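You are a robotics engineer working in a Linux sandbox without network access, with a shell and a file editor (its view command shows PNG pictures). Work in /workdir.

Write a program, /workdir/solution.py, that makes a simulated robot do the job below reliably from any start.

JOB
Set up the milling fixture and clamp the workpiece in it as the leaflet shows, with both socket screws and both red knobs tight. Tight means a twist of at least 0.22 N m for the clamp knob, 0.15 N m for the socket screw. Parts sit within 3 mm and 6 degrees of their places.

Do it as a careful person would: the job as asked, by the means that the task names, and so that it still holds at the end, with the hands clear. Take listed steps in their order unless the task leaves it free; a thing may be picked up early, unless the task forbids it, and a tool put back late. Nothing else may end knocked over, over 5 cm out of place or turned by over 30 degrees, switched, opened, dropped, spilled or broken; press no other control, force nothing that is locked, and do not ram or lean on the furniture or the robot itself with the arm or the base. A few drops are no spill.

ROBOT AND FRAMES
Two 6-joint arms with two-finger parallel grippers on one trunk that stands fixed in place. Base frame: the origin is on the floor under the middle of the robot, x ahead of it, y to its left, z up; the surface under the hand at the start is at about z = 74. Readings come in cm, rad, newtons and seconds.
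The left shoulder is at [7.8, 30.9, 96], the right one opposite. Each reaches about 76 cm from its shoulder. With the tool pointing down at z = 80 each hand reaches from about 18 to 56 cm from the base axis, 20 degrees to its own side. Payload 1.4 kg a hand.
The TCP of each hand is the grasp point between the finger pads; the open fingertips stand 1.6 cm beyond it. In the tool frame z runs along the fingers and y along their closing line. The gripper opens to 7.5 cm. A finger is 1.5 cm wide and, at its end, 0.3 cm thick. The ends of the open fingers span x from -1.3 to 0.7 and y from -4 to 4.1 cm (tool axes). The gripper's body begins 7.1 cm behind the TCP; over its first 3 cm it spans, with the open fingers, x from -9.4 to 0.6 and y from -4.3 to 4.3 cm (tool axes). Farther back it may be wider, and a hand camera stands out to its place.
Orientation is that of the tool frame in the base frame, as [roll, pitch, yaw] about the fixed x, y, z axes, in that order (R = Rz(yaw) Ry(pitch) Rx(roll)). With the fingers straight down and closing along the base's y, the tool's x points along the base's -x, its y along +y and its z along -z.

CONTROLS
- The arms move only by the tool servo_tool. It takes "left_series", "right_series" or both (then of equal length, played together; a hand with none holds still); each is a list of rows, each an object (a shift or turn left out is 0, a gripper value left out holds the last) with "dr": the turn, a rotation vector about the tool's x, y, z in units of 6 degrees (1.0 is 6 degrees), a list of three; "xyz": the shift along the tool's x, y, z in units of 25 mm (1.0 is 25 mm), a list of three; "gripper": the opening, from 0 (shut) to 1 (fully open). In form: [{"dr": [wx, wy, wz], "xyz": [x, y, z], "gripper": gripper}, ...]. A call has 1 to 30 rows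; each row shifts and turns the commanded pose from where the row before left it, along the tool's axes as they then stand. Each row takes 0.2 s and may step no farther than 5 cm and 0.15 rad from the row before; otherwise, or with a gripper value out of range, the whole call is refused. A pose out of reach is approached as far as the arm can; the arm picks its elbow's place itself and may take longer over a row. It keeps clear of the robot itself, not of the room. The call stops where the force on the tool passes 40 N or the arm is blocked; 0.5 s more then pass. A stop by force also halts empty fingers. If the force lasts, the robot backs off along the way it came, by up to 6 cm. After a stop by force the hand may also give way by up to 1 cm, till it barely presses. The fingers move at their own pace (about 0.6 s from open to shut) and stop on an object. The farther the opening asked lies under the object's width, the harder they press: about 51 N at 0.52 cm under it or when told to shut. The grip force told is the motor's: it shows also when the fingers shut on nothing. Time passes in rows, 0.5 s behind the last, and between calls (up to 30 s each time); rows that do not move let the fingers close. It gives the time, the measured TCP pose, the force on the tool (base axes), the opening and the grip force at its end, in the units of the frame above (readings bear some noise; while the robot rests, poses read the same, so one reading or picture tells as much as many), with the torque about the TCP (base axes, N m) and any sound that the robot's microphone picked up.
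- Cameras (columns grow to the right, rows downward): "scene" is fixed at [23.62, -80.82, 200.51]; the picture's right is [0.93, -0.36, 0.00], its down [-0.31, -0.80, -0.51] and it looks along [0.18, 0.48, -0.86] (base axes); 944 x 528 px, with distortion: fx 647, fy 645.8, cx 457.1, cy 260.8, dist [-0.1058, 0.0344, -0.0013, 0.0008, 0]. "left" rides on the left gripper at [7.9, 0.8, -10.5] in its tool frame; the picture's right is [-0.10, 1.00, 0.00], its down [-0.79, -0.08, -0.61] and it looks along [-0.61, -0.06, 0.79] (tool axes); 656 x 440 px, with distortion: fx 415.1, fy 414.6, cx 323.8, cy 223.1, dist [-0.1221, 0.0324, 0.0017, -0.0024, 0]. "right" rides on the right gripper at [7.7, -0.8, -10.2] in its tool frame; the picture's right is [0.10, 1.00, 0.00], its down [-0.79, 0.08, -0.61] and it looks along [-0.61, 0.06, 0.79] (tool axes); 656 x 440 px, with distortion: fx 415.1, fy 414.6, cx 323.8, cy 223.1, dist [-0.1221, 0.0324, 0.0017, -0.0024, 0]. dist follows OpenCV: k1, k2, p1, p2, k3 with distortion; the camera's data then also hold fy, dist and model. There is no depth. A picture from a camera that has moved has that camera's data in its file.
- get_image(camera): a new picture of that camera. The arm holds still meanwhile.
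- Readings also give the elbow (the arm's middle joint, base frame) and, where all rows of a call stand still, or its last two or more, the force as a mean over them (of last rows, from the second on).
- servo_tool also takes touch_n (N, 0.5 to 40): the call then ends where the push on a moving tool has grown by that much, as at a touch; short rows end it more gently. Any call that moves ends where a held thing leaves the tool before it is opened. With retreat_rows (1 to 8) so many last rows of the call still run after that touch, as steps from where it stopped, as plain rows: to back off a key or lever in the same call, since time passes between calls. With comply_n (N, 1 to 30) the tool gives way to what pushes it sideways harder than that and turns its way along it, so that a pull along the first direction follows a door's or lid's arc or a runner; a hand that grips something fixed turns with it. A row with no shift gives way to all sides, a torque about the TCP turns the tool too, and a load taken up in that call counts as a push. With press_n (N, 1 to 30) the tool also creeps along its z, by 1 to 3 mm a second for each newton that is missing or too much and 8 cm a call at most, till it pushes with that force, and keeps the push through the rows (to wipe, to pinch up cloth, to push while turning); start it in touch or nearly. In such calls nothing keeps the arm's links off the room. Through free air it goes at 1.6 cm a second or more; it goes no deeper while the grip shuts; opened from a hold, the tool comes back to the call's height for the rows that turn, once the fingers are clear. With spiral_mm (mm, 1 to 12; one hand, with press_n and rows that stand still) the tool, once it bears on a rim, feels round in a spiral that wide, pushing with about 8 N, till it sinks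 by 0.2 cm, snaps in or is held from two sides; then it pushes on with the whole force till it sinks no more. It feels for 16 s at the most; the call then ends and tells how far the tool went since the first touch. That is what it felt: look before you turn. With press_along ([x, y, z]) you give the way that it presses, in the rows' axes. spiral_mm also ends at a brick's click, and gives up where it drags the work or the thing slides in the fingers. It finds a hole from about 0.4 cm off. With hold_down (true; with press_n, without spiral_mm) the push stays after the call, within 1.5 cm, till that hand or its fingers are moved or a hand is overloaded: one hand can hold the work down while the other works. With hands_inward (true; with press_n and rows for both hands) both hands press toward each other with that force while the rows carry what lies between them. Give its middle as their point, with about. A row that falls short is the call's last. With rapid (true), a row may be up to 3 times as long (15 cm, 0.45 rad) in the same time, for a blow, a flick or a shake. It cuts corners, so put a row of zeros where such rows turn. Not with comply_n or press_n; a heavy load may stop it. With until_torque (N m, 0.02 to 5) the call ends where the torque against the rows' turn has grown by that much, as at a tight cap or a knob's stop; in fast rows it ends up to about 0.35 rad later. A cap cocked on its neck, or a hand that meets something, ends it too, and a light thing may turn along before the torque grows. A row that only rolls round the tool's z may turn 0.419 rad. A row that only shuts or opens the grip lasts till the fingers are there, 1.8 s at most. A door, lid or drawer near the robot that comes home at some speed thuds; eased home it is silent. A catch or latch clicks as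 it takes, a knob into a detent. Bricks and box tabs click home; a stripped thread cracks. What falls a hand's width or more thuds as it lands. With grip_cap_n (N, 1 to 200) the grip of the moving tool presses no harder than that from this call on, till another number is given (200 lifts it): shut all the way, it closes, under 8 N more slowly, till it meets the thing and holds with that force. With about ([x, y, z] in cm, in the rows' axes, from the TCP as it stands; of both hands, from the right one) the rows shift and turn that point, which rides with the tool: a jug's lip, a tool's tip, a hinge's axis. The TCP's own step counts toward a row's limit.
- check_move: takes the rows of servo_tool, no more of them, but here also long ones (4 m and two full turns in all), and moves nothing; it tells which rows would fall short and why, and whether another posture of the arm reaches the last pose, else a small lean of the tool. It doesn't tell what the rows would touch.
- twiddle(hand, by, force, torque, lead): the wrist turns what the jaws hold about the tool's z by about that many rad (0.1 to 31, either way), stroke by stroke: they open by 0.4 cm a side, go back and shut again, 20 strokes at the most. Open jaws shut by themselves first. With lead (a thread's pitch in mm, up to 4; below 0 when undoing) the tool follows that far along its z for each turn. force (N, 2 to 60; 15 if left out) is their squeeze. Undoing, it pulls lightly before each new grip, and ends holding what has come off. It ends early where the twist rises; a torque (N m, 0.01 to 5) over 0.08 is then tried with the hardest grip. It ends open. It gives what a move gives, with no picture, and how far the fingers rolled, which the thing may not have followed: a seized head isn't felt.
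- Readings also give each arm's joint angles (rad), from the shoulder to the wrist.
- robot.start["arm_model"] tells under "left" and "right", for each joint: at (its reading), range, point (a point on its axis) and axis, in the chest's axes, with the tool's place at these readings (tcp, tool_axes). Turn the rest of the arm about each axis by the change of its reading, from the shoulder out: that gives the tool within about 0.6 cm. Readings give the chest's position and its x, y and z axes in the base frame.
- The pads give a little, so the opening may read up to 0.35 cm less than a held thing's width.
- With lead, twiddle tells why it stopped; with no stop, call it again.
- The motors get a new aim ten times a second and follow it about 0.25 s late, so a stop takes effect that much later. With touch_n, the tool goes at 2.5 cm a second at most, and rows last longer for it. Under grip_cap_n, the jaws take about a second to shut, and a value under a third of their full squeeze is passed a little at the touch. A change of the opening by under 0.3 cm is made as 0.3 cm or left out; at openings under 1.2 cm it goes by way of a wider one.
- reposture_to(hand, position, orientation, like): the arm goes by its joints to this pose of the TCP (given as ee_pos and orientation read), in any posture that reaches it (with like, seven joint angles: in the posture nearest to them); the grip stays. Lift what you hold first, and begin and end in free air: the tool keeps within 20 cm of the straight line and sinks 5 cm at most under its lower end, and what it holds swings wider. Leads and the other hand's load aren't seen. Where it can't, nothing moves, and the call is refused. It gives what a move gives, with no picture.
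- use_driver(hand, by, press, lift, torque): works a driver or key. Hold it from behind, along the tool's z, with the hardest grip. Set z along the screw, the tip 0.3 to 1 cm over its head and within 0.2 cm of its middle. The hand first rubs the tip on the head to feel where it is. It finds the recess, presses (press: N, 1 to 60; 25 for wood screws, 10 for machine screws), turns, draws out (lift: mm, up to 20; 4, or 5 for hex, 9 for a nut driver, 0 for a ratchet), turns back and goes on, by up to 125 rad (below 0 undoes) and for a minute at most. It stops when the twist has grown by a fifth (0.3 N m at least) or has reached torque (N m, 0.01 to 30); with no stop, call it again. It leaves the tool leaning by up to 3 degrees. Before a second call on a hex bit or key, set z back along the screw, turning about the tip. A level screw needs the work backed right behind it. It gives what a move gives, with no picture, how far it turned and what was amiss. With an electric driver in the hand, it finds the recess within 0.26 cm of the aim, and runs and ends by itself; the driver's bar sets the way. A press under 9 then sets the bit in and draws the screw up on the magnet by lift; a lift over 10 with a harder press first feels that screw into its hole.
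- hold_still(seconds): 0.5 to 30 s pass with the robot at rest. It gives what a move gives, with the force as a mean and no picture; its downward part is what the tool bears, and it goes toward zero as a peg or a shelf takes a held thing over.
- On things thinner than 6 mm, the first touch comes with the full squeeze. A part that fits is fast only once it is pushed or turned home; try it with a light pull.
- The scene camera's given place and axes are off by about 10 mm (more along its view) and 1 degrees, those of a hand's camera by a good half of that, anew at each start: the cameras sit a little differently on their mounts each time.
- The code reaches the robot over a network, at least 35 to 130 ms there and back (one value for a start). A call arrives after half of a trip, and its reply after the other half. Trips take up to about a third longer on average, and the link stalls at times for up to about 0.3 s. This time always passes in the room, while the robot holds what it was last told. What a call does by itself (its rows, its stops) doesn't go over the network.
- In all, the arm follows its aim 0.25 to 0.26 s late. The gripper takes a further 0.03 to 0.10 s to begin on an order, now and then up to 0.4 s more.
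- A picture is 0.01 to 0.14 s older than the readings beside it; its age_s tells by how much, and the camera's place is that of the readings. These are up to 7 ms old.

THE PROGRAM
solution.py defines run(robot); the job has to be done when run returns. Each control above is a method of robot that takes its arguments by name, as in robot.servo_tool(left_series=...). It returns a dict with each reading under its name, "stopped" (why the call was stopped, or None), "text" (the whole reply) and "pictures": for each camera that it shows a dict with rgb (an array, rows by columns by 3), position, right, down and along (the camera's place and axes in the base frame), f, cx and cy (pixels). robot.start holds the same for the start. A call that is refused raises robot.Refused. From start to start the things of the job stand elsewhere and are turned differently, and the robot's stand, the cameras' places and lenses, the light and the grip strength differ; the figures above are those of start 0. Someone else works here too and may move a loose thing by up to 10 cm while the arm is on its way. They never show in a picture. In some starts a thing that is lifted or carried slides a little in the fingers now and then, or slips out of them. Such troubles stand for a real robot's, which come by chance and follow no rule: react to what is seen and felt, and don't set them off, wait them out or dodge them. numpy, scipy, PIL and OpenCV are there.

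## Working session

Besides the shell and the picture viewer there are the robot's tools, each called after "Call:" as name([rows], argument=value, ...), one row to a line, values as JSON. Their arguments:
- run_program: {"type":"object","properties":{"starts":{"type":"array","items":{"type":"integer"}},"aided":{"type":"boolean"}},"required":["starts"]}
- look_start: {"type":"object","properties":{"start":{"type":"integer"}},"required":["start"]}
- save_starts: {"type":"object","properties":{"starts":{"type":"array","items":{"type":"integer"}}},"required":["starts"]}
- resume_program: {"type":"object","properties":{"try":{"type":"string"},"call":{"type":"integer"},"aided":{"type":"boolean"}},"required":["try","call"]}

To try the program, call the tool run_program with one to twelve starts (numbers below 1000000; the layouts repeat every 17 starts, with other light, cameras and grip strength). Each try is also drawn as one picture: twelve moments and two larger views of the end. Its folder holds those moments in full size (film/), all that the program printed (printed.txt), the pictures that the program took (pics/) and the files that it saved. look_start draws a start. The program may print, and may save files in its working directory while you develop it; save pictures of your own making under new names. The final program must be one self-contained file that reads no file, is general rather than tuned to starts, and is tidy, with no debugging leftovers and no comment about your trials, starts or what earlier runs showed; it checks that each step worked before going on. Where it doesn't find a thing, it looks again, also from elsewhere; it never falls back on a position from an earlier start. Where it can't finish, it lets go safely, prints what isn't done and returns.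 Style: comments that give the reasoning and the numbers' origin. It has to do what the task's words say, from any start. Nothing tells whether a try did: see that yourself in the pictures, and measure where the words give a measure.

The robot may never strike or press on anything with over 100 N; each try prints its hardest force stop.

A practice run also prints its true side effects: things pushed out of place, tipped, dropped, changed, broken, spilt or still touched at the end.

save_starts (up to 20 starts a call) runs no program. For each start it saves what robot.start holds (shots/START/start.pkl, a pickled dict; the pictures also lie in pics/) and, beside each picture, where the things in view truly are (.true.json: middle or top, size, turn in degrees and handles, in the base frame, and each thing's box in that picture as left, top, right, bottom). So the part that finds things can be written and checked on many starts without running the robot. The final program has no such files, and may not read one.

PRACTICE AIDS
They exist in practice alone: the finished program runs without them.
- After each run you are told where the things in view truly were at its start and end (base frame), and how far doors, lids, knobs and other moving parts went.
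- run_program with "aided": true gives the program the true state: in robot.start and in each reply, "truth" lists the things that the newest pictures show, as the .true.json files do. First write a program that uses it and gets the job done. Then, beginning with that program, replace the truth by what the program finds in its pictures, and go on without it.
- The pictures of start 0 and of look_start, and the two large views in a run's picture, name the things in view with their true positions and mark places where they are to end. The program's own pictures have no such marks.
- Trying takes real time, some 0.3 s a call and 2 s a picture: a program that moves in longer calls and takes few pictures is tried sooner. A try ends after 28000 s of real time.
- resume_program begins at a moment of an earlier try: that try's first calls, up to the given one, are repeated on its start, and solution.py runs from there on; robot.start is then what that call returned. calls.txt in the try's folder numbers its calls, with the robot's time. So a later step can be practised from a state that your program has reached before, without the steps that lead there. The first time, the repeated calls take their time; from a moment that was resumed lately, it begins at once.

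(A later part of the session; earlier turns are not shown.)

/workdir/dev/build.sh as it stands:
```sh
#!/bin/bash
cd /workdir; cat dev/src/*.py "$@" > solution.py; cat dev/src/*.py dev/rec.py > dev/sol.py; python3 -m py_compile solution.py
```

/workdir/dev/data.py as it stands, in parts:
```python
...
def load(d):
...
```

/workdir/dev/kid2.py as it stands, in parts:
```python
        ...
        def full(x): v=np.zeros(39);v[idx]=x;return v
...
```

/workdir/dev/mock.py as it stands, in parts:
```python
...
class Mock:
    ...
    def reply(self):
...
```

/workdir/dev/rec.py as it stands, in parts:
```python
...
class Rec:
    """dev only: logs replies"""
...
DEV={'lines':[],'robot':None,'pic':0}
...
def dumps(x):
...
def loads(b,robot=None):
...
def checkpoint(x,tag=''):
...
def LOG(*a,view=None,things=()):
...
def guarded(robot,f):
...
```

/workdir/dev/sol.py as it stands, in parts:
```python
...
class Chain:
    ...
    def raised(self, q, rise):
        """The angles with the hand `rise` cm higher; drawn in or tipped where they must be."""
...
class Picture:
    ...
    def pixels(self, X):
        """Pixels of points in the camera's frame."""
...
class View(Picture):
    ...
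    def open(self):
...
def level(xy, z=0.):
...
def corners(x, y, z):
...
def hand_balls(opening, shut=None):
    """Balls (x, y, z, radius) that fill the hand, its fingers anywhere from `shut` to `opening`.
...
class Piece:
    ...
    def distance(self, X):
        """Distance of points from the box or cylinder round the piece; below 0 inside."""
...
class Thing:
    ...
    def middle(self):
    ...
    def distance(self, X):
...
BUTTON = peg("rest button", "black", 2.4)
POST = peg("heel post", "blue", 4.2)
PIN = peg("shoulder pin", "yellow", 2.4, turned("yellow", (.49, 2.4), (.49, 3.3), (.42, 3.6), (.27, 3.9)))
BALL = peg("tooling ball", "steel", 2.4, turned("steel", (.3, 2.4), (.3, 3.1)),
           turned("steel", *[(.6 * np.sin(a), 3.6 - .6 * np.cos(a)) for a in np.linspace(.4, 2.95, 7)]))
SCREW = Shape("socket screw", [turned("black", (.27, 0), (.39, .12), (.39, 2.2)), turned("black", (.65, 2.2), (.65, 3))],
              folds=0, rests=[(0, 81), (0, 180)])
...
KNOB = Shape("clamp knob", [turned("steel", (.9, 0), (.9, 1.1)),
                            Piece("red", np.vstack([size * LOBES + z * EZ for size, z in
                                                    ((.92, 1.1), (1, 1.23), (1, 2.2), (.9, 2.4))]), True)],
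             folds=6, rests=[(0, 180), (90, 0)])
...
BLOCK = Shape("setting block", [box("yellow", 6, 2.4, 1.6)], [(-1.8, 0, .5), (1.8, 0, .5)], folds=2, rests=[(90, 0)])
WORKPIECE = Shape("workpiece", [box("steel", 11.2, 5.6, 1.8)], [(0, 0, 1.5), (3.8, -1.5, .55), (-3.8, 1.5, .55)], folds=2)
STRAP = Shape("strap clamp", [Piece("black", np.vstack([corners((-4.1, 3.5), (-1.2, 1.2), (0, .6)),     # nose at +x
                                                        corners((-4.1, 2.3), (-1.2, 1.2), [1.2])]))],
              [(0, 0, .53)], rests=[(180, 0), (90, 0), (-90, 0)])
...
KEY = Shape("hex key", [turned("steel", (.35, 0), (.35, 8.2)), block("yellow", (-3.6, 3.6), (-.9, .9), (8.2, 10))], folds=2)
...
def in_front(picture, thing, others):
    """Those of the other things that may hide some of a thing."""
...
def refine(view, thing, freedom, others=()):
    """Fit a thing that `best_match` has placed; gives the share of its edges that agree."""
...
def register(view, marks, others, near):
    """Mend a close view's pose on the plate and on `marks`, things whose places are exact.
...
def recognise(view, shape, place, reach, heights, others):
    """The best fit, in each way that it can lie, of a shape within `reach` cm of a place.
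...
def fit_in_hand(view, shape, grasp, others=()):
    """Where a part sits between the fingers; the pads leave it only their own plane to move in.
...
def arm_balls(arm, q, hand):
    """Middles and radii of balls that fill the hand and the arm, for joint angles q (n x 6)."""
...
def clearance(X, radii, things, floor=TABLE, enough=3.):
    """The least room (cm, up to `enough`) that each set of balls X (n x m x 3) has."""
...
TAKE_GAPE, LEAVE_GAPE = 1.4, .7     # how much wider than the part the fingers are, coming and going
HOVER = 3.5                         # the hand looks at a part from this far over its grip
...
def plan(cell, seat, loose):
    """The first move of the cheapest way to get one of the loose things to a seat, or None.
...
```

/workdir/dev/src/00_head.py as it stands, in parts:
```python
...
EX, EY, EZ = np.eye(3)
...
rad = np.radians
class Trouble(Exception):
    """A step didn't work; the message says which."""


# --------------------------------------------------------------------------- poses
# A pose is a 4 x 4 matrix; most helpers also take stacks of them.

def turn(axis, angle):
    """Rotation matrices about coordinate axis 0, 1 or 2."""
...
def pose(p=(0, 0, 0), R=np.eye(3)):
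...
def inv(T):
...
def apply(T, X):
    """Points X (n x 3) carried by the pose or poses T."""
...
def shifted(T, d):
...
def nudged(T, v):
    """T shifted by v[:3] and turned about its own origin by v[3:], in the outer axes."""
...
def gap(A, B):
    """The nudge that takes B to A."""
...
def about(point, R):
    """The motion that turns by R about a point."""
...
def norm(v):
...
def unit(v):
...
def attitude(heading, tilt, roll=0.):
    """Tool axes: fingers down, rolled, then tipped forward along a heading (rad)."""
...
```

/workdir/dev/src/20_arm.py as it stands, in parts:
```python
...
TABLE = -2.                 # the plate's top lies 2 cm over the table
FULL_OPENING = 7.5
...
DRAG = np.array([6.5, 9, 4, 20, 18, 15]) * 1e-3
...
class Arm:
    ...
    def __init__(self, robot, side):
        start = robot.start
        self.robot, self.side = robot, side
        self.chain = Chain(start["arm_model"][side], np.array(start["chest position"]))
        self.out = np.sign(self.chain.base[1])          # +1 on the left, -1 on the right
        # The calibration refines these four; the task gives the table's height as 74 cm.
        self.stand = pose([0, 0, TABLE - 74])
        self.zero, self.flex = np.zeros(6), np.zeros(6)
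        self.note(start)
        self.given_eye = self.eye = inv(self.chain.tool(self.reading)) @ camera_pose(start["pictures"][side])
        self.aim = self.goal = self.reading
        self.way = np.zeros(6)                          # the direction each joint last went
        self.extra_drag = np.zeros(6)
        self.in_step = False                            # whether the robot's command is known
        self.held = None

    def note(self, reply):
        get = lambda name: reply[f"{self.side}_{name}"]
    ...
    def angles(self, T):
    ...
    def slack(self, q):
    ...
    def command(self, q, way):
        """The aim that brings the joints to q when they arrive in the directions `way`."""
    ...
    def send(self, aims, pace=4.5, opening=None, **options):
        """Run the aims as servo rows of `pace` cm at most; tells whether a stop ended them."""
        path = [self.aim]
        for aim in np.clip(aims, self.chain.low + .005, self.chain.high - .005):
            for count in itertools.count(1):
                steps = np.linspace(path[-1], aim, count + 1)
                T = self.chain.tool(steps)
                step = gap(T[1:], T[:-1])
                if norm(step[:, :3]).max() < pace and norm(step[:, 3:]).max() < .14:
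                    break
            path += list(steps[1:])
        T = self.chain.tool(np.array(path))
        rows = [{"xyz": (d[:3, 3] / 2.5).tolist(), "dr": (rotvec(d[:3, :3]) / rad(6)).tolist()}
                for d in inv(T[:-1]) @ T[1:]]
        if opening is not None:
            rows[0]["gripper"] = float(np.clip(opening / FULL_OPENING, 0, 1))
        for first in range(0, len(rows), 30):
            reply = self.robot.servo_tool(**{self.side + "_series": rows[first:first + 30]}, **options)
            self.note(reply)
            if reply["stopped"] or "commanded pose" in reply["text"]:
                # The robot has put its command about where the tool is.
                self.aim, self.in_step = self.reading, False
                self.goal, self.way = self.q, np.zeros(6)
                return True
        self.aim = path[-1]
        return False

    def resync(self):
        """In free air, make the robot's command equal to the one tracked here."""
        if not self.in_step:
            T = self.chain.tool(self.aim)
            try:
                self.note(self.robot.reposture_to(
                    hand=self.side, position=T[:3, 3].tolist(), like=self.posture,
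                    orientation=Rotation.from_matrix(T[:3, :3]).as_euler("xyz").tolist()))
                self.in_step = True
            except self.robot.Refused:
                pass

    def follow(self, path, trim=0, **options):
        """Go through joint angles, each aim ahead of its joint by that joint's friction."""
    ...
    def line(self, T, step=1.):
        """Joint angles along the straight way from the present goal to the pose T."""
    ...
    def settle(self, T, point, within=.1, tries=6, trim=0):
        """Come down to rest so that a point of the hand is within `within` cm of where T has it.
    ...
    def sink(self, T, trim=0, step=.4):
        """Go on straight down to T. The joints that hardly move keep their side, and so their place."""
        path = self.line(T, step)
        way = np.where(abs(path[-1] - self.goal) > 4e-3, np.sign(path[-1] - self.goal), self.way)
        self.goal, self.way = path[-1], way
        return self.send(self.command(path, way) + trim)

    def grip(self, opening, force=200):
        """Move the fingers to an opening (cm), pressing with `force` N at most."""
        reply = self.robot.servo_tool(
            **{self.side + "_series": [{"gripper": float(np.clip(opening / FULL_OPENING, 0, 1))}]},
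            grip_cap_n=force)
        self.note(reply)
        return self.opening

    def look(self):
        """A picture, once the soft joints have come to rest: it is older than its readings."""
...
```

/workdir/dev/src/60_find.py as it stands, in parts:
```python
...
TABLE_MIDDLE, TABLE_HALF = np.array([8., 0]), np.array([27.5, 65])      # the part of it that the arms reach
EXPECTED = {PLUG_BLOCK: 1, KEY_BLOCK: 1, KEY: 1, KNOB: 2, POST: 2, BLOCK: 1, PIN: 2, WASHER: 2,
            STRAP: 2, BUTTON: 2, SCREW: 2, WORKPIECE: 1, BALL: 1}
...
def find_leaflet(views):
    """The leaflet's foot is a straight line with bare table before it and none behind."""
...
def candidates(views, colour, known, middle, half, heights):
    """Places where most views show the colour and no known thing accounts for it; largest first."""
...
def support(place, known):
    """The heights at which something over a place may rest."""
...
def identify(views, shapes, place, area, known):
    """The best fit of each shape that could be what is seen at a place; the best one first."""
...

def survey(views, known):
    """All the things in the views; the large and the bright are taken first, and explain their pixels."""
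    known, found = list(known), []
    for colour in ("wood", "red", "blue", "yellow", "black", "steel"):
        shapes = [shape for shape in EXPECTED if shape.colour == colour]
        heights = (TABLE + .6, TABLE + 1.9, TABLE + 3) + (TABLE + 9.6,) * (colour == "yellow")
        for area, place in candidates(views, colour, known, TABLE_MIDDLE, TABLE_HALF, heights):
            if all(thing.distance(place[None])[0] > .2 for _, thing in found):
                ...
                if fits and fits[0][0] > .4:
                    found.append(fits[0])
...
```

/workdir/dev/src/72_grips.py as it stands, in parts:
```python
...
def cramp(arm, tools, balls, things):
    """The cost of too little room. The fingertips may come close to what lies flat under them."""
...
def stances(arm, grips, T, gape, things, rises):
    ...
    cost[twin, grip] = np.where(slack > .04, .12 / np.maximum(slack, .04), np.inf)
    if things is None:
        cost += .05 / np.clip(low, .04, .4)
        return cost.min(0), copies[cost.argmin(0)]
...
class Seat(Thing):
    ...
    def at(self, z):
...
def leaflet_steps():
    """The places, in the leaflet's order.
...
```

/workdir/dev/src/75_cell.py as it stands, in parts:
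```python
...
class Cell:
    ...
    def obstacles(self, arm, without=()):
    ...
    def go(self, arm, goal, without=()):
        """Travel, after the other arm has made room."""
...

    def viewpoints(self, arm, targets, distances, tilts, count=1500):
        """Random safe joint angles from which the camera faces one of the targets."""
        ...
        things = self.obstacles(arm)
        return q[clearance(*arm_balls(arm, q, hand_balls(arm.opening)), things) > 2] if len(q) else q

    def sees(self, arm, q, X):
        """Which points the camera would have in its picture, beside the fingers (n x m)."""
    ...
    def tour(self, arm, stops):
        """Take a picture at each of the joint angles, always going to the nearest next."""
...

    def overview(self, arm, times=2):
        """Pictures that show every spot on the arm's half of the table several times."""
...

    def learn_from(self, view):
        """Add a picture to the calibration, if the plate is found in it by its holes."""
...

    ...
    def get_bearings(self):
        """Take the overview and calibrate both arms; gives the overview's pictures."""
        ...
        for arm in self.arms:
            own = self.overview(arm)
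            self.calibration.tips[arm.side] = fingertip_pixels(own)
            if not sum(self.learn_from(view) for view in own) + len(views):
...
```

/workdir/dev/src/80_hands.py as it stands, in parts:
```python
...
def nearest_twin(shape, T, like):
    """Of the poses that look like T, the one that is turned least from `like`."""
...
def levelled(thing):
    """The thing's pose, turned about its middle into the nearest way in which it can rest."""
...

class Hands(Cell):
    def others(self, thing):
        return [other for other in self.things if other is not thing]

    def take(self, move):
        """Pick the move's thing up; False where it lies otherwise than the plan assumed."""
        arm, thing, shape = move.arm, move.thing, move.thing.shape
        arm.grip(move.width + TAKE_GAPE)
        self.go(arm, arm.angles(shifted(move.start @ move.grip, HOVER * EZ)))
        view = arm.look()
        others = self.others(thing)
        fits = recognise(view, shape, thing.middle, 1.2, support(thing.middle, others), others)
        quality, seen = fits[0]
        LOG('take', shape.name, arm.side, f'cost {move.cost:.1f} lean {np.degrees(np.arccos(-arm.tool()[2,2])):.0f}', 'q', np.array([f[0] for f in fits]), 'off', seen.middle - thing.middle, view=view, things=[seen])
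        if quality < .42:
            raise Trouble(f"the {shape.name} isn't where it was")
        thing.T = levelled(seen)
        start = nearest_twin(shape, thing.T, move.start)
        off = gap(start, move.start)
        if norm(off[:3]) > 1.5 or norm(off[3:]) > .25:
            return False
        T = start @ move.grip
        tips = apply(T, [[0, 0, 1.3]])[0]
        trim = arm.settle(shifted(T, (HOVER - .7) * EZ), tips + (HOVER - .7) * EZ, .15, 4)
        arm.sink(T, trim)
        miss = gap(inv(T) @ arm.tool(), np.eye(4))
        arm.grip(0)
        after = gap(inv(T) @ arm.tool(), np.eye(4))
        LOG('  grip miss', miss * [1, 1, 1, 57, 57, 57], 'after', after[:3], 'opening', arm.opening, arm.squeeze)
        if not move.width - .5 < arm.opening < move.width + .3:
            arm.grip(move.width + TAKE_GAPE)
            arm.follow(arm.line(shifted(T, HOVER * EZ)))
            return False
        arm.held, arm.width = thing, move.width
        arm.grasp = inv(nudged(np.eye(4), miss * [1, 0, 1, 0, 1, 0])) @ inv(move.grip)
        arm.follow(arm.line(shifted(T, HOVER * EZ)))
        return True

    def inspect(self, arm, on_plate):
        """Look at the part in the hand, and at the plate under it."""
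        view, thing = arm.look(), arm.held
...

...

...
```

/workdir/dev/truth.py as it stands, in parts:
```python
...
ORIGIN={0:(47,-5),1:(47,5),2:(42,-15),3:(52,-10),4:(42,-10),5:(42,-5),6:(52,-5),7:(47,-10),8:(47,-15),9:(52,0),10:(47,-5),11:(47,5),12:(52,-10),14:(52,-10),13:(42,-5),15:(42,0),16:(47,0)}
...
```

```bash
cd /workdir && python3 - <<'E'
s=open('dev/src/00_head.py').read()
s=s.replace('''    """A step didn't work; the message says which."""
''','''    """A step didn't work; the message says which."""


class Dropped(Trouble):
    """The part has slipped out of the fingers."""
''')
open('dev/src/00_head.py','w').write(s)

s=open('dev/src/20_arm.py').read()
s=s.replace("""                self.goal, self.way = self.q, np.zeros(6)
                return True
""","""                self.goal, self.way = self.q, np.zeros(6)
                self.check_hold("left the tool" in reply["text"])
                return True
            self.check_hold()
""")
s=s.replace('''    def resync(self):''','''    def check_hold(self, gone=False):
        """Shut fingers that have lost their part close farther."""
        if self.held and (gone or self.opening < self.width - .6):
            raise Dropped(f"the {self.held.shape.name} slipped out of the fingers")

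    def resync(self):''')
s=s.replace("""            self.check_hold()
""","""            self.aim = path[min(first + 30, len(rows))]
            self.check_hold()
""").replace("""        self.aim = path[-1]
        return False""","""        return False""")
s=s.replace('''    def grip(self, opening''','''    def wiggle(self, size):
        """Swing the two soft wrist joints once round a circle of `size` rad, and come back."""
        aim, angle = self.aim, np.arange(1, 11) * np.pi / 4
        aims = np.tile(aim - self.way * DRAG * [0, 0, 0, 1, 1, 0], (10, 1))
        aims[:, 3:5] += size * np.c_[np.cos(angle), 1.3 * np.sin(angle)]
        return self.send(np.vstack([aims, aim, aim]))

    def grip(self, opening''')
s=s.replace("""        return self.send(self.command(path, way) + trim)
""","""        return self.send(self.command(path[np.r_[:len(path), -1]], way) + trim)
""")
s=s.replace("""        self.held = None

""","""        self.held = self.grasp = self.width = None      # the part in the hand, its pose there, its width
        self.table = None                               # the table's colour in this hand's pictures

""")
open('dev/src/20_arm.py','w').write(s)

s=open('dev/src/72_grips.py').read()
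s=s.replace("""    if things is None:
""","""    # From less than 28 degrees above, the camera tells distances poorly.
    cost += (np.maximum(.47 - tools[..., 2, :3] @ unit(arm.eye[:3, 3] - 1.3 * EZ), 0) / .2) ** 2
    if things is None:
""")
open('dev/src/72_grips.py','w').write(s)

s=open('dev/src/60_find.py').read()
a=s.index("def survey(")
s=s[:a]+'''def survey(views, known, middle, half):
    """The things that are still missing, as far as the views show them in a part of the table.

    The large and the bright are taken first, and explain their pixels.
    """
    missing = {shape: count - sum(thing.shape is shape for thing in known) for shape, count in EXPECTED.items()}
    known, found = list(known), []
    for colour in ("wood", "red", "blue", "yellow", "black", "steel"):
        shapes = [shape for shape in EXPECTED if shape.colour == colour and missing[shape] > 0]
        heights = (TABLE + .6, TABLE + 1.9, TABLE + 3) + (TABLE + 9.6,) * (KEY in shapes)
        for area, place in candidates(views, colour, known, middle, half, heights) if shapes else ():
            if all(thing.distance(place[None])[0] > .2 for _, thing in found):
                fits = identify(views, [shape for shape in shapes if (shape is KEY) == (place[2] > 5)], place, area, known)
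                if fits and fits[0][0] > (.33 if colour == "steel" else .4):
                    found.append(fits[0])
                    known.append(fits[0][1])
    found.sort(key=lambda fit: -fit[0])
    LOG('survey', [(t.shape.name[-6:], round(float(x), 2), t.middle.round(1)) for x, t in found])
    return [thing for shape, count in missing.items() for thing in [thing for _, thing in found if thing.shape is shape][:count]]


'''
open('dev/src/60_find.py','w').write(s)

s=open('dev/src/75_cell.py').read()
a=s.index("    def overview("); b=s.index("    def learn_from")
s=s[:a]+'''    def overview(self, arm, spots, times, distances):
        """Pictures that show each of the spots several times, as far as the arm can see them."""
        spots = spots[norm(spots - apply(arm.stand, [arm.chain.base])) < 84]
        if not len(spots):
            return []
        q = self.viewpoints(arm, spots, distances, (-.6, .3), 4000)
        sight = (arm.tool(q) @ arm.eye)[:, None, :3, 3] - spots
        shown = self.sees(arm, q, spots) & (norm(sight) < distances[1] + 10) & (unit(sight)[..., 2] > .6)
        wanted, stops = np.full(len(spots), times), []
        while len(q) and (shown @ wanted).max() > min(5, len(spots) / 10):
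            best = (shown @ wanted).argmax()
            stops.append(q[best])
            wanted = np.maximum(wanted - shown[best], 0)
            shown[abs(q - q[best]).max(1) < .25] = False
        return self.tour(arm, stops)

'''+s[b:]
s=s.replace("""            own = self.overview(arm)
""","""            half = apply(arm.stand, corners(np.arange(22, 82, 3), arm.out * np.arange(-6, 72, 3), [74]))
            own = self.overview(arm, half, 2, (28, 46))
""")
s=s.replace("""        return q[clearance(*arm_balls(arm, q, hand_balls(arm.opening)), things) > 2] if len(q) else q""","""        return q[clearance(*arm_balls(arm, q, hand_balls(arm.opening)), things, TABLE + 5) > 2] if len(q) else q""")
s=s.replace("""    def viewpoints(""","""    def approach(self, arm, T):
        \"\"\"Travel to just over a pose, since quick moves overshoot by a centimetre, and come down slowly.\"\"\"
        self.go(arm, arm.chain.raised(arm.angles(T), 1.8))
        return arm.settle(T, T[:3, 3], 0, 1)

    def viewpoints(""")
s=s.rstrip()+'''

    def search(self, middle, radius):
        """Look round a place for the things that are missing."""
        steps = np.arange(-radius, radius + 1, 2.5)
        spots = level(middle[:2], TABLE) + corners(steps, steps, [0])
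        spots = spots[(norm(spots[:, :2] - middle[:2]) < radius + 1) & (abs(spots[:, :2] - TABLE_MIDDLE) < TABLE_HALF).all(1)]
        away = [norm(spots - apply(arm.stand, [arm.chain.base])) - 10 * (arm is self.working) for arm in self.arms]
        views = []
        for arm, own in sorted(zip(self.arms, (away[0] <= away[1], away[0] > away[1])), key=lambda x: x[0] is not self.working):
            if own.any():
                arm.grip(FULL_OPENING)
                views += self.overview(arm, spots[own], 3, (20, 34))
        low, high = spots.min(0)[:2] - 2, spots.max(0)[:2] + 2
        self.things += survey(views, self.things, (low + high) / 2, (high - low) / 2)
        KEEP('search', (self, views, (low + high) / 2, (high - low) / 2))


'''
open('dev/src/75_cell.py','w').write(s)

s=open('dev/src/80_hands.py').read()
a=s.index("class Hands(")
s=s[:a]+'''class Hands(Cell):
    """Takes loose parts and puts them down or into their seats."""

    def __init__(self, robot):
        super().__init__(robot)
        self.marks = list(self.studs)       # the things whose places are exact

    def others(self, thing):
        return [other for other in self.things if other is not thing]

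    def take(self, move):
        """Pick the move's thing up; False where it lies otherwise than the plan assumed."""
        arm, thing, shape = move.arm, move.thing, move.thing.shape
        arm.grip(move.width + TAKE_GAPE)
        trim = self.approach(arm, shifted(move.start @ move.grip, HOVER * EZ))
        view = arm.look()
        others = self.others(thing)
        fits = recognise(view, shape, thing.middle, 2, support(thing.middle, others), others)
        quality, seen = fits[0]
        LOG('take', shape.name, arm.side, f'cost {move.cost:.1f} r{move.relays} lean {np.degrees(np.arccos(-arm.tool()[2,2])):.0f}', 'q', np.array([f[0] for f in fits[:3]]), 'off', seen.middle - thing.middle, view=view, things=[seen])
        if quality < (.33 if shape.colour == "steel" else .45):
            self.things.remove(thing)
            self.search(thing.middle, 11)
            return False
        thing.T = levelled(seen)
        start = nearest_twin(shape, thing.T, move.start)
        off = gap(start, move.start)
        if norm(off[:3]) > 1 or norm(off[3:]) > .2:
            return False
        T = start @ move.grip
        tips = apply(T, [[0, 0, 1.3]])[0]
        trim = arm.settle(shifted(T, (HOVER - .7) * EZ), tips + (HOVER - .7) * EZ, .15, 4, trim)
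        arm.sink(T, trim)
        miss = gap(inv(T) @ arm.tool(), np.eye(4))
        arm.grip(0)
        LOG('  grip miss', miss[:3], 'opening', arm.opening)
        if not move.width - .5 < arm.opening < move.width + .45:
            arm.grip(move.width + TAKE_GAPE)
            self.rise(arm, HOVER)
            return False
        arm.held, arm.width = thing, move.width
        arm.grasp = inv(nudged(np.eye(4), miss * [1, 0, 1, 0, 1, 0])) @ inv(move.grip)
        self.rise(arm, HOVER)
        return True

    def rise(self, arm, height):
        path = arm.line(shifted(arm.tool(arm.goal), height * EZ))
        if arm.slack(path).min() < .02:
            path = arm.chain.raised(arm.goal, np.linspace(0, height, 5)[1:])
        arm.follow(path)
        arm.resync()

    def inspect(self, arm, seat=None):
        """Look at the part in the hand and, over a seat, at the plate."""
        view, thing = arm.look(), arm.held
        thing.T = view.tool @ arm.grasp
        share, grasp = fit_in_hand(view, thing.shape, arm.grasp, in_front(view, thing, self.things))
        change = gap(grasp, arm.grasp) * [1, 1, 1, 57, 57, 57]
        if share > .4:
            arm.grasp = grasp
        before = thing.T = view.tool @ arm.grasp
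        fit = (0, 0)
        if seat:
            fit = register(view, self.marks, [other for other in self.others(self.plate) if other not in self.marks], seat.at(seat.entry)[:3, 3])
            thing.T = view.tool @ arm.grasp
        LOG(f'  hand {share:.2f}', change[[0, 2, 4]], f'reg {fit[0]} {fit[1]:.2f}', thing.T[:3, 3] - before[:3, 3], 'at', thing.T[:3, 3] - seat.at(seat.entry)[:3, 3] if seat else '', view=view, things=[thing] + (self.marks if seat else []))
        return view

    def let_go(self, arm, height):
        arm.held = None
        arm.grip(arm.width + LEAVE_GAPE)
        self.rise(arm, height)

    def lay_down(self, move):
        arm, thing = move.arm, move.thing
        trim = self.approach(arm, shifted(move.end @ inv(arm.grasp), EZ))
        self.inspect(arm)
        end = nearest_twin(thing.shape, move.end, thing.T)
        T = end @ inv(arm.grasp)
        arm.sink(shifted(T, -.25 * EZ), arm.settle(shifted(T, .8 * EZ), end[:3, 3] + EZ, .2, 2, trim))
        thing.T = arm.tool() @ arm.grasp
        LOG('  laid', gap(thing.T, end))
        thing.T = shifted(levelled(thing), EZ * (end[2, 3] - thing.T[2, 3]))
        self.let_go(arm, HOVER)

    def insert(self, move):
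        """Bring the held part down into its seat, or to the start of its thread."""
        arm, thing, seat = move.arm, move.thing, move.seat
        lifted = lambda T, z: shifted(T, EZ * (z - T[2, 3]))
        tool_at = lambda z: inv(view.mend) @ lifted(end, z) @ inv(arm.grasp)
        part = lambda: view.mend @ arm.tool() @ arm.grasp
        trim = self.approach(arm, lifted(move.end, seat.entry + .9) @ inv(arm.grasp))
        for attempt in range(5):
            for _ in range(3):
                view = self.inspect(arm, seat)
                end = nearest_twin(thing.shape, seat.T, thing.T)
                off = gap(thing.T, end)
                if norm(off[:2]) < .08 and norm(off[3:]) < .02:
                    break
                trim = arm.settle(tool_at(seat.entry + .5), lifted(end, seat.entry + .5)[:3, 3], .07, trim=trim)
            arm.sink(tool_at(max(seat.entry - .8, seat.start - .25)), trim, .2)
            for size in (.04, .07, .1, 0):
                LOG('  probe', part()[:3, 3] - seat.at(seat.entry)[:3, 3], arm.force)
                inside = seat.entry == seat.start or part()[2, 3] < seat.entry - .45
                if inside or not size:
                    break
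                arm.wiggle(size)
            if inside:
                break
            arm.follow(arm.line(tool_at(seat.entry + 1.2)))
            arm.settle(tool_at(seat.entry + .5), lifted(end, seat.entry + .5)[:3, 3], .15, 2, trim)
        else:
            raise Trouble(f"the {thing.shape.name} won't go in")
        if seat.entry != seat.start:
            arm.sink(tool_at(seat.start - .35), trim)
            for size in (.04, .07, .1, 0):
                LOG('  down', part()[:3, 3] - seat.at(seat.start)[:3, 3], arm.force)
                if part()[2, 3] < seat.start + .25 or not size:
                    break
                arm.wiggle(size)
        thing.T = lifted(end, seat.start)
        return view.mend, trim


'''
open('dev/src/80_hands.py','w').write(s)
E
cat > dev/src/85_turn.py <<'E'
# --------------------------------------------------------------------------- screwing down

PITCH = .125                                # M8
TIGHT = {SCREW: .15, KNOB: .22}             # N m, as the task asks
FINGERTIP_HEIGHT = {SCREW: 2.4, KNOB: 1.}   # on the screw's head but clear of the block; all down the knob's rim
WIDEST = {SCREW: 1.3, KNOB: 3.6}
HEADINGS = rad(np.arange(180, -180, -6))    # clockwise, seen from above


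def turning_grip(shape, lean):
    """A tool pose on the part's axis whose lowest finger corner is at the height that suits it."""
    across = np.clip(lean * .7, -.3, .3)
    corner = np.array([.7 if lean >= 0 else -.7, 0, 1.6])
    R = attitude(0, lean)
    T = pose(-R @ [across, 0, 1.2], R)
    return shifted(T, EZ * (FINGERTIP_HEIGHT[shape] - apply(T, [corner])[0, 2]))


def swept(T, tool, angles):
    """A tool pose turned about the upright axis through T."""
    return np.array([about(T[:3, 3], R) for R in turn(2, angles)]) @ tool


def runs(good):
    """The stretches of headings (rad, clockwise) over which `good` holds; it is circular."""
    first = good.argmin()
    order = np.arange(first, first + len(good))
    return [HEADINGS[0] + (HEADINGS[1] - HEADINGS[0]) * np.array(list(run))
            for ok, run in itertools.groupby(order, lambda k: good[k % len(good)]) if ok]


class Turner(Hands):
    def sweeps(self, arm, thing, tool, drop=0.):
        """The stretches over which the hand can swing round a part, there and `drop` cm lower."""
        balls = hand_balls(WIDEST[thing.shape] + 1, WIDEST[thing.shape] - .4 * (thing.shape is KNOB))
        tools = swept(thing.T, tool, HEADINGS)
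        good = np.min([arm.slack(arm.angles(shifted(tools, z * EZ))) for z in (1, -drop)], 0) > .08
        if good.any():
            things = self.obstacles(arm, [thing])
            good[good] = cramp(arm, shifted(tools[good], -drop * EZ), balls, things) < 2.5
        return runs(good)

    def screw_down(self, move, mend, trim):
        arm, thing, seat = move.arm, move.thing, move.seat
        shape = thing.shape
        axis = inv(mend) @ thing.T
        tool = arm.tool(arm.goal)
        own = [run - 2 * np.pi * np.round(run.mean() / 2 / np.pi) for run in self.sweeps(arm, thing, tool)]
        own = [run for run in own if run[0] > -.1 and run[-1] < .1] or [np.array([0., -.2])]
        run = own[0]
        LOG('  first run', np.degrees(run[[0, -1]]))
        path = lambda tool, angles, z: arm.angles(shifted(swept(axis, tool, angles), EZ * np.asarray(z)[..., None]))
        def stroke(tool, run, z, limit):
            log, base = [], None
            for k in range(0, len(run) - 1, 3):
                part = run[k + 1:k + 4]
                arm.follow(path(tool, part, z + (part - run[0]) * PITCH / 2 / np.pi), trim)
                torque = arm.torque[2] + np.cross(arm.tool()[:3, 3] - axis[:3, 3], arm.force)[2] / 100
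                lag = gap(arm.tool(), arm.tool(arm.goal))
                log.append((torque, lag[5] * 57, lag[2], arm.force[2]))
                if torque > limit:
                    break
            LOG('  stroke T', np.array(log)[:, 0], 'lag', np.array(log)[:, 1].round().astype(int), 'dz', np.array(log)[[0, -1], 2], 'F', np.array(log)[[0, -1], 3], 'z', (arm.tool()[2, 3] - tool[2, 3]), arm.opening, DEV['robot'].last['text'][-60:] if 'sound' in DEV['robot'].last['text'] else '')
            return run[0] - part[-1], torque > limit, log
        arm.follow(path(tool, np.linspace(0, run[0], int(abs(run[0]) / .12) + 2)[1:], 0), trim)
        turned, tight, log = stroke(tool, run, 0, 9)
        self.inspect(arm, seat)
        arm.held = None
        arm.grip(WIDEST[shape] + 1)
        drop = seat.start - seat.T[2, 3]
        options = [(run, tool) for lean in rad(np.arange(-30, 43, 6))
                   for tool in [pose(axis[:3, 3]) @ turning_grip(shape, lean)] for run in self.sweeps(arm, thing, tool, drop)]
        run, tool = max(options, key=lambda x: len(x[0]) * (1 + .01 * x[1][2, 2] ** 2))
        LOG('  run', np.degrees(run[[0, -1]]), 'lean', np.degrees(np.arccos(-tool[2, 2])))
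        self.rise(arm, 2.5)
        z = -turned * PITCH / 2 / np.pi
        first = swept(axis, shifted(tool, z * EZ), run[:1])[0]
        trim = self.approach(arm, shifted(first, 1.8 * EZ))
        trim = arm.settle(shifted(first, 1.5 * EZ), axis[:3, 3] + 3 * EZ, .15, 3, trim)
        arm.sink(first, trim)
        logs = []
        for count in range(40):
            miss = gap(inv(arm.tool(arm.goal)) @ arm.tool(), np.eye(4))[:3]
            arm.grip(0)
            LOG('  regrip', miss, arm.opening, f'turns {turned / 6.283:.2f}')
            limit = 9 if not logs else np.max([x[0] for x in logs[0]]) + 1.7 * TIGHT[shape]
            more, tight, log = stroke(tool, run, z, limit if logs else .9)
            logs.append(log)
            turned += more
            z = max(-turned * PITCH / 2 / np.pi, -drop)
            arm.grip(WIDEST[shape] + 1)
            if tight or turned * PITCH / 2 / np.pi > drop + .5:
                break
            arm.follow(path(tool, run[::-1], np.full(len(run), z)), trim)
            if count % 4 == 0:
                view = arm.look()
                register(view, self.marks, [thing], thing.middle)
                seen = Thing(shape, shifted(thing.T, z * EZ))
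                fr = np.zeros((6, 4)); fr[2, 0] = .4; fr[0, 1] = fr[1, 2] = .05; fr[5, 3] = .5
                LOG('  look', refine(view, seen, fr, self.others(thing)), seen.T[:3, 3] - seat.T[:3, 3], z + drop, view=view, things=[seen])
        thing.T = seat.T
        self.rise(arm, 3)
        view = arm.look()
        register(view, self.marks, [thing], thing.middle)
        LOG('  final', tight, f'turns {turned / 6.283:.2f}', view=view, things=[thing])


E
cat > dev/src/90_job.py <<'E'
# --------------------------------------------------------------------------- the job

class Job(Turner):
    def __init__(self, robot):
        super().__init__(robot)
        self.seats = [seat for step in leaflet_steps() for seat in step]

    def loose(self, shape):
        return [thing for thing in self.things if thing.shape is shape and all(seat.part is not thing for seat in self.seats)]

    def look_around(self):
        views = self.get_bearings()
        KEEP('views', (self, views))
        self.things.append(find_leaflet(views))
        self.things += survey(views, self.things, TABLE_MIDDLE, TABLE_HALF)
        self.surveyed = True

    def fill(self, seat):
        shape = seat.shape
        for attempt in range(12):
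            if not self.loose(shape):
                self.search(TABLE_MIDDLE, 70)
            if not self.loose(shape):
                raise Trouble(f"no {shape.name} is found")
            move = plan(self, seat, self.loose(shape))
            if move is None:
                raise Trouble(f"the {shape.name} is out of reach")
            arm = move.arm
            try:
                if not self.take(move):
                    continue
                if not move.seat:
                    self.lay_down(move)
                    continue
                state = self.insert(move)
                if shape in TIGHT:
                    self.screw_down(move, *state)
                else:
                    self.let_go(arm, seat.entry - seat.start + 2)
                    self.check(arm, move.thing, seat)
                seat.part = move.thing
                if shape in (PIN, BUTTON, POST, WORKPIECE):
                    self.marks.append(move.thing)
                return
            except Dropped as trouble:
                LOG(trouble)
                place = (arm.tool() @ arm.grasp)[:3, 3]
                self.things.remove(arm.held)
                arm.held = None
                self.rise(arm, 3)
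                self.search(place, 11)
        raise Trouble(f"the {shape.name} couldn't be fitted")

    def check(self, arm, thing, seat):
        view = arm.look()
        register(view, self.marks, [other for other in self.others(self.plate) if other not in self.marks], thing.middle)
        seen = Thing(thing.shape, thing.T)
        share = refine(view, seen, np.diag([.2, .2, .1 if seat.entry != seat.start else .01, .005, .005, .05 * bool(thing.shape.folds)]), self.others(thing))
        LOG('  check', share, gap(seen.T, thing.T) * [1, 1, 1, 57, 57, 57], view=view, things=[seen])
        if thing.shape in (BLOCK, STRAP):
            thing.T = seen.T


E
cat >> dev/rec.py <<'E'
def KEEP(name,x):
    if DEV['robot'] is not None: open(f"{name}_{DEV['robot'].n}.pkl",'wb').write(dumps(x))
def resumed(robot,run,n):
    robot=Rec(robot,n); c=loads(open(f'/workdir/runs/{run}/ck_{n}.pkl','rb').read(),robot); return robot,c
E
cat > dev/e6.py <<'E'
def run(robot):
    robot=Rec(robot)
    def job():
        c=Job(robot); c.look_around()
        for seat in c.seats:
            checkpoint(c,seat.shape.name)
            try: c.fill(seat)
            except Trouble as e:
                LOG('TROUBLE',e); print(e)
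                if any(a.held for a in c.arms) or seat.shape not in (SCREW,BALL): return
        checkpoint(c,'end')
    guarded(robot,job)
E
dev/build.sh dev/rec.py dev/e6.py; cat > dev/u.py <<'E'
from t4 import *
for s in (9,4,0):
    r=R(); r.start=pickle.load(open(f'shots/{s}/start.pkl','rb')); c=Job(r); c.surveyed=True
    for arm in c.arms: arm.stand=pose([-ORIGIN[s%17][0]+.2,-ORIGIN[s%17][1],-76])
    for seat in c.seats:
        if seat.shape in TIGHT:
            t=Thing(seat.shape,seat.at(seat.start))
            for arm in c.arms:
                print(s,seat.shape.name,arm.side,[max([len(r)*6 for r in c.sweeps(arm,t,pose(t.T[:3,3])@turning_grip(t.shape,rad(l)),seat.start-seat.T[2,3])],default=0) for l in range(-30,43,6)])
        c.things.append(seat)
E
python3 dev/u.py
```

```text
9 socket screw right [0, 0, 0, 0, 0, 0, 0, 0, 0, 0, 0, 18, 54]
9 socket screw left [12, 6, 6, 0, 0, 0, 0, 0, 0, 66, 108, 126, 132]
9 socket screw right [0, 0, 0, 0, 0, 0, 0, 0, 0, 0, 0, 48, 66]
9 socket screw left [0, 0, 0, 0, 0, 0, 0, 0, 0, 0, 84, 108, 120]
9 clamp knob right [0, 0, 0, 0, 0, 0, 0, 0, 0, 0, 48, 90, 108]
9 clamp knob left [30, 30, 30, 30, 30, 30, 30, 180, 174, 174, 174, 168, 168]
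9 clamp knob right [30, 30, 30, 30, 30, 30, 30, 180, 180, 174, 174, 168, 168]
9 clamp knob left [0, 0, 0, 0, 0, 0, 0, 0, 0, 0, 48, 90, 108]
4 socket screw right [36, 42, 42, 42, 48, 60, 234, 228, 222, 210, 198, 120, 108]
4 socket screw left [24, 24, 18, 18, 12, 6, 0, 0, 120, 144, 156, 156, 156]
4 socket screw right [36, 42, 48, 54, 66, 114, 234, 228, 222, 216, 210, 114, 120]
4 socket screw left [12, 12, 12, 6, 0, 0, 0, 0, 0, 102, 126, 138, 138]
4 clamp knob right [48, 48, 54, 60, 78, 240, 234, 228, 222, 216, 210, 198, 192]
4 clamp knob left [36, 36, 42, 48, 54, 66, 234, 222, 222, 198, 192, 186, 180]
4 clamp knob right [66, 78, 96, 246, 246, 240, 234, 228, 222, 216, 210, 198, 192]
4 clamp knob left [0, 0, 0, 0, 0, 0, 0, 0, 0, 0, 42, 90, 102]
0 socket screw right [12, 6, 6, 0, 0, 0, 0, 0, 0, 84, 120, 90, 84]
0 socket screw left [18, 18, 18, 12, 6, 0, 0, 0, 66, 120, 138, 144, 150]
0 socket screw right [18, 18, 18, 18, 6, 0, 0, 0, 90, 126, 138, 90, 96]
0 socket screw left [6, 12, 6, 0, 0, 0, 0, 0, 0, 72, 108, 126, 132]
0 clamp knob right [30, 30, 24, 18, 18, 12, 0, 0, 144, 156, 156, 156, 156]
0 clamp knob left [36, 36, 42, 36, 42, 54, 228, 228, 204, 192, 186, 180, 180]
0 clamp knob right [48, 54, 60, 66, 90, 234, 234, 228, 222, 216, 210, 204, 192]
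0 clamp knob left [6, 0, 0, 0, 0, 0, 0, 0, 0, 0, 54, 96, 108]
```

Call:
run_program(starts=[0,9,4])

```text
start 0: the program ran to its end; ended at 1880 s after 1029 calls; force stops 1, the hardest at 40 N; side effects: none; picture: runs/016_start0/film.png
truly, at the start (base frame, cm): rest button middle [56.0, 19.0, 75.2], turned -86.0 degrees; rest button middle [43.6, 13.3, 75.2], turned -178.0 degrees; shoulder pin middle [61.1, 23.4, 75.9], turned 106.0 degrees; shoulder pin middle [54.6, 13.0, 75.9], turned 173.0 degrees; heel post middle [32.3, 36.0, 76.1], turned 127.0 degrees; heel post middle [37.0, 10.3, 76.1], turned -26.0 degrees; tooling ball middle [62.5, 30.4, 76.1], turned -54.0 degrees; aluminum workpiece middle [62.9, 9.9, 74.9], turned -131.0 degrees; strap clamp middle [31.6, -9.9, 74.6], turned 115.0 degrees; thick washer middle [56.5, -53.5, 74.4], turned 152.0 degrees; strap clamp middle [34.8, -43.7, 74.6], turned 113.0 degrees; thick washer middle [65.0, -24.8, 74.4], turned -133.0 degrees; setting block middle [46.4, -30.0, 74.8], turned 67.0 degrees; clamp knob middle [36.5, -22.0, 75.2], turned 49.0 degrees; clamp knob middle [44.1, -41.9, 75.2], turned -138.0 degrees; socket screw middle [37.9, -29.4, 74.5], turned -153.0 degrees
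truly, at the end (base frame, cm): shoulder pin middle [48.2, -1.2, 76.7], turned 160.0 degrees; heel post middle [45.2, -22.9, 74.8], turned -180.0 degrees; heel post middle [46.7, 5.8, 76.9], turned -25.0 degrees; tooling ball middle [53.3, -10.8, 76.9], turned -97.0 degrees; aluminum workpiece middle [46.7, -5.0, 78.1], turned -90.0 degrees; strap clamp middle [46.8, 3.1, 79.6], turned 90.0 degrees; thick washer middle [56.5, -53.5, 74.4], turned 152.0 degrees; strap clamp middle [34.8, -43.7, 74.6], turned 113.0 degrees; thick washer middle [65.0, -24.8, 74.4], turned -133.0 degrees; setting block middle [53.2, 0.1, 76.8], turned 84.0 degrees; clamp knob middle [36.5, -22.0, 75.2], turned 49.0 degrees; clamp knob middle [44.1, -41.9, 75.2], turned -138.0 degrees; socket screw middle [50.0, 3.6, 76.5], turned -58.0 degrees; socket screw middle [60.1, -36.5, 74.5], turned -145.0 degrees; yellow hex key middle [55.2, -42.8, 79.5], turned 2.0 degrees; key block middle [55.0, -37.8, 75.5], turned -88.0 degrees
the socket screw is out of reach
the strap clamp is out of reach

start 9: the program ran to its end; ended at 1023 s after 586 calls; force stops 0; side effects: none; picture: runs/016_start9/film.png
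truly, at the start (base frame, cm): rest button middle [44.1, 15.7, 75.2], turned -60.0 degrees; rest button middle [36.7, 0.1, 75.2], turned -71.0 degrees; shoulder pin middle [55.7, 22.1, 75.9], turned 135.0 degrees; shoulder pin middle [61.6, 10.7, 75.9], turned -131.0 degrees; heel post middle [36.9, 24.0, 76.1], turned 145.0 degrees; heel post middle [35.3, 30.4, 76.1], turned 138.0 degrees; tooling ball middle [35.8, 34.4, 76.1], turned -30.0 degrees; aluminum workpiece middle [66.5, 20.6, 74.9], turned 119.0 degrees; strap clamp middle [42.7, -20.5, 74.6], turned 158.0 degrees; thick washer middle [68.7, -11.8, 74.4], turned -102.0 degrees; strap clamp middle [38.2, 6.6, 74.6], turned -154.0 degrees; setting block middle [51.8, -20.1, 74.8], turned 166.0 degrees; clamp knob middle [36.4, -50.3, 75.2], turned 159.0 degrees; clamp knob middle [42.4, -11.6, 75.2], turned 87.0 degrees; socket screw middle [55.6, -53.5, 74.5], turned -103.0 degrees; socket screw middle [65.1, -3.8, 74.5], turned -49.0 degrees
truly, at the end (base frame, cm): rest button middle [44.1, 15.7, 75.2], turned -60.0 degrees; rest button middle [36.7, 0.1, 75.2], turned -71.0 degrees; shoulder pin middle [55.7, 22.1, 75.9], turned 135.0 degrees; shoulder pin middle [61.6, 10.7, 75.9], turned -131.0 degrees; heel post middle [36.9, 24.0, 76.1], turned 145.0 degrees; heel post middle [35.3, 30.4, 76.1], turned 138.0 degrees; tooling ball middle [35.8, 34.4, 76.1], turned -30.0 degrees; aluminum workpiece middle [66.5, 20.6, 74.9], turned 119.0 degrees; strap clamp middle [42.7, -20.5, 74.6], turned 158.0 degrees; thick washer middle [68.7, -11.8, 74.4], turned -102.0 degrees; strap clamp middle [38.2, 6.6, 74.6], turned -154.0 degrees; thick washer middle [49.3, -32.6, 74.4], turned -120.0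 degrees; setting block middle [58.4, 4.6, 76.8], turned 95.0 degrees; clamp knob middle [36.4, -50.3, 75.2], turned 159.0 degrees; clamp knob middle [42.4, -11.6, 75.2], turned 87.0 degrees; socket screw middle [58.3, 6.4, 77.4], turned 67.0 degrees
the socket screw is out of reach
the arm was stopped on its way

start 4: the program ran to its end; ended at 1339 s after 762 calls; force stops 0; side effects: none; picture: runs/016_start4/film.png
truly, at the start (base frame, cm): rest button middle [61.3, 13.2, 75.2], turned 100.0 degrees; shoulder pin middle [33.3, 5.3, 75.9], turned 175.0 degrees; shoulder pin middle [52.3, 21.8, 75.9], turned -83.0 degrees; heel post middle [29.3, 5.6, 76.1], turned 91.0 degrees; heel post middle [24.0, 4.1, 76.1], turned -130.0 degrees; tooling ball middle [26.4, 0.5, 76.1], turned 107.0 degrees; aluminum workpiece middle [51.4, 12.2, 74.9], turned -47.0 degrees; strap clamp middle [26.7, -8.2, 74.6], turned -78.0 degrees; thick washer middle [58.9, -23.0, 74.4], turned -52.0 degrees; strap clamp middle [37.0, -62.4, 74.6], turned 28.0 degrees; thick washer middle [42.5, -39.0, 74.4], turned 105.0 degrees; setting block middle [44.0, -29.3, 74.8], turned 10.0 degrees; clamp knob middle [30.2, -47.4, 75.2], turned 160.0 degrees; clamp knob middle [27.7, -23.8, 75.2], turned 19.0 degrees; socket screw middle [46.0, -53.1, 74.5], turned -29.0 degrees; socket screw middle [32.9, -28.4, 74.5], turned -140.0 degrees
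truly, at the end (base frame, cm): rest button middle [42.3, -12.2, 76.8], turned -168.0 degrees; rest button middle [40.2, -6.2, 76.0], turned -59.0 degrees; shoulder pin middle [40.2, -13.8, 76.7], turned 101.0 degrees; shoulder pin middle [43.2, -6.2, 76.7], turned -174.0 degrees; heel post middle [29.3, 5.6, 76.1], turned 91.0 degrees; heel post middle [24.0, 4.1, 76.1], turned -130.0 degrees; tooling ball middle [26.4, 0.5, 76.1], turned 107.0 degrees; aluminum workpiece middle [51.4, 12.2, 74.9], turned -47.0 degrees; strap clamp middle [26.7, -8.2, 74.6], turned -78.0 degrees; thick washer middle [58.9, -23.0, 74.4], turned -52.0 degrees; strap clamp middle [37.0, -62.4, 74.6], turned 28.0 degrees; thick washer middle [42.5, -39.0, 74.4], turned 105.0 degrees; setting block middle [49.5, -3.6, 76.8], turned 71.0 degrees; clamp knob middle [30.2, -47.4, 75.2], turned 160.0 degrees; clamp knob middle [27.7, -23.8, 75.2], turned 19.0 degrees; socket screw middle [52.0, -6.4, 74.5], turned -145.0 degrees
the socket screw is out of reach
no rest button is found
```

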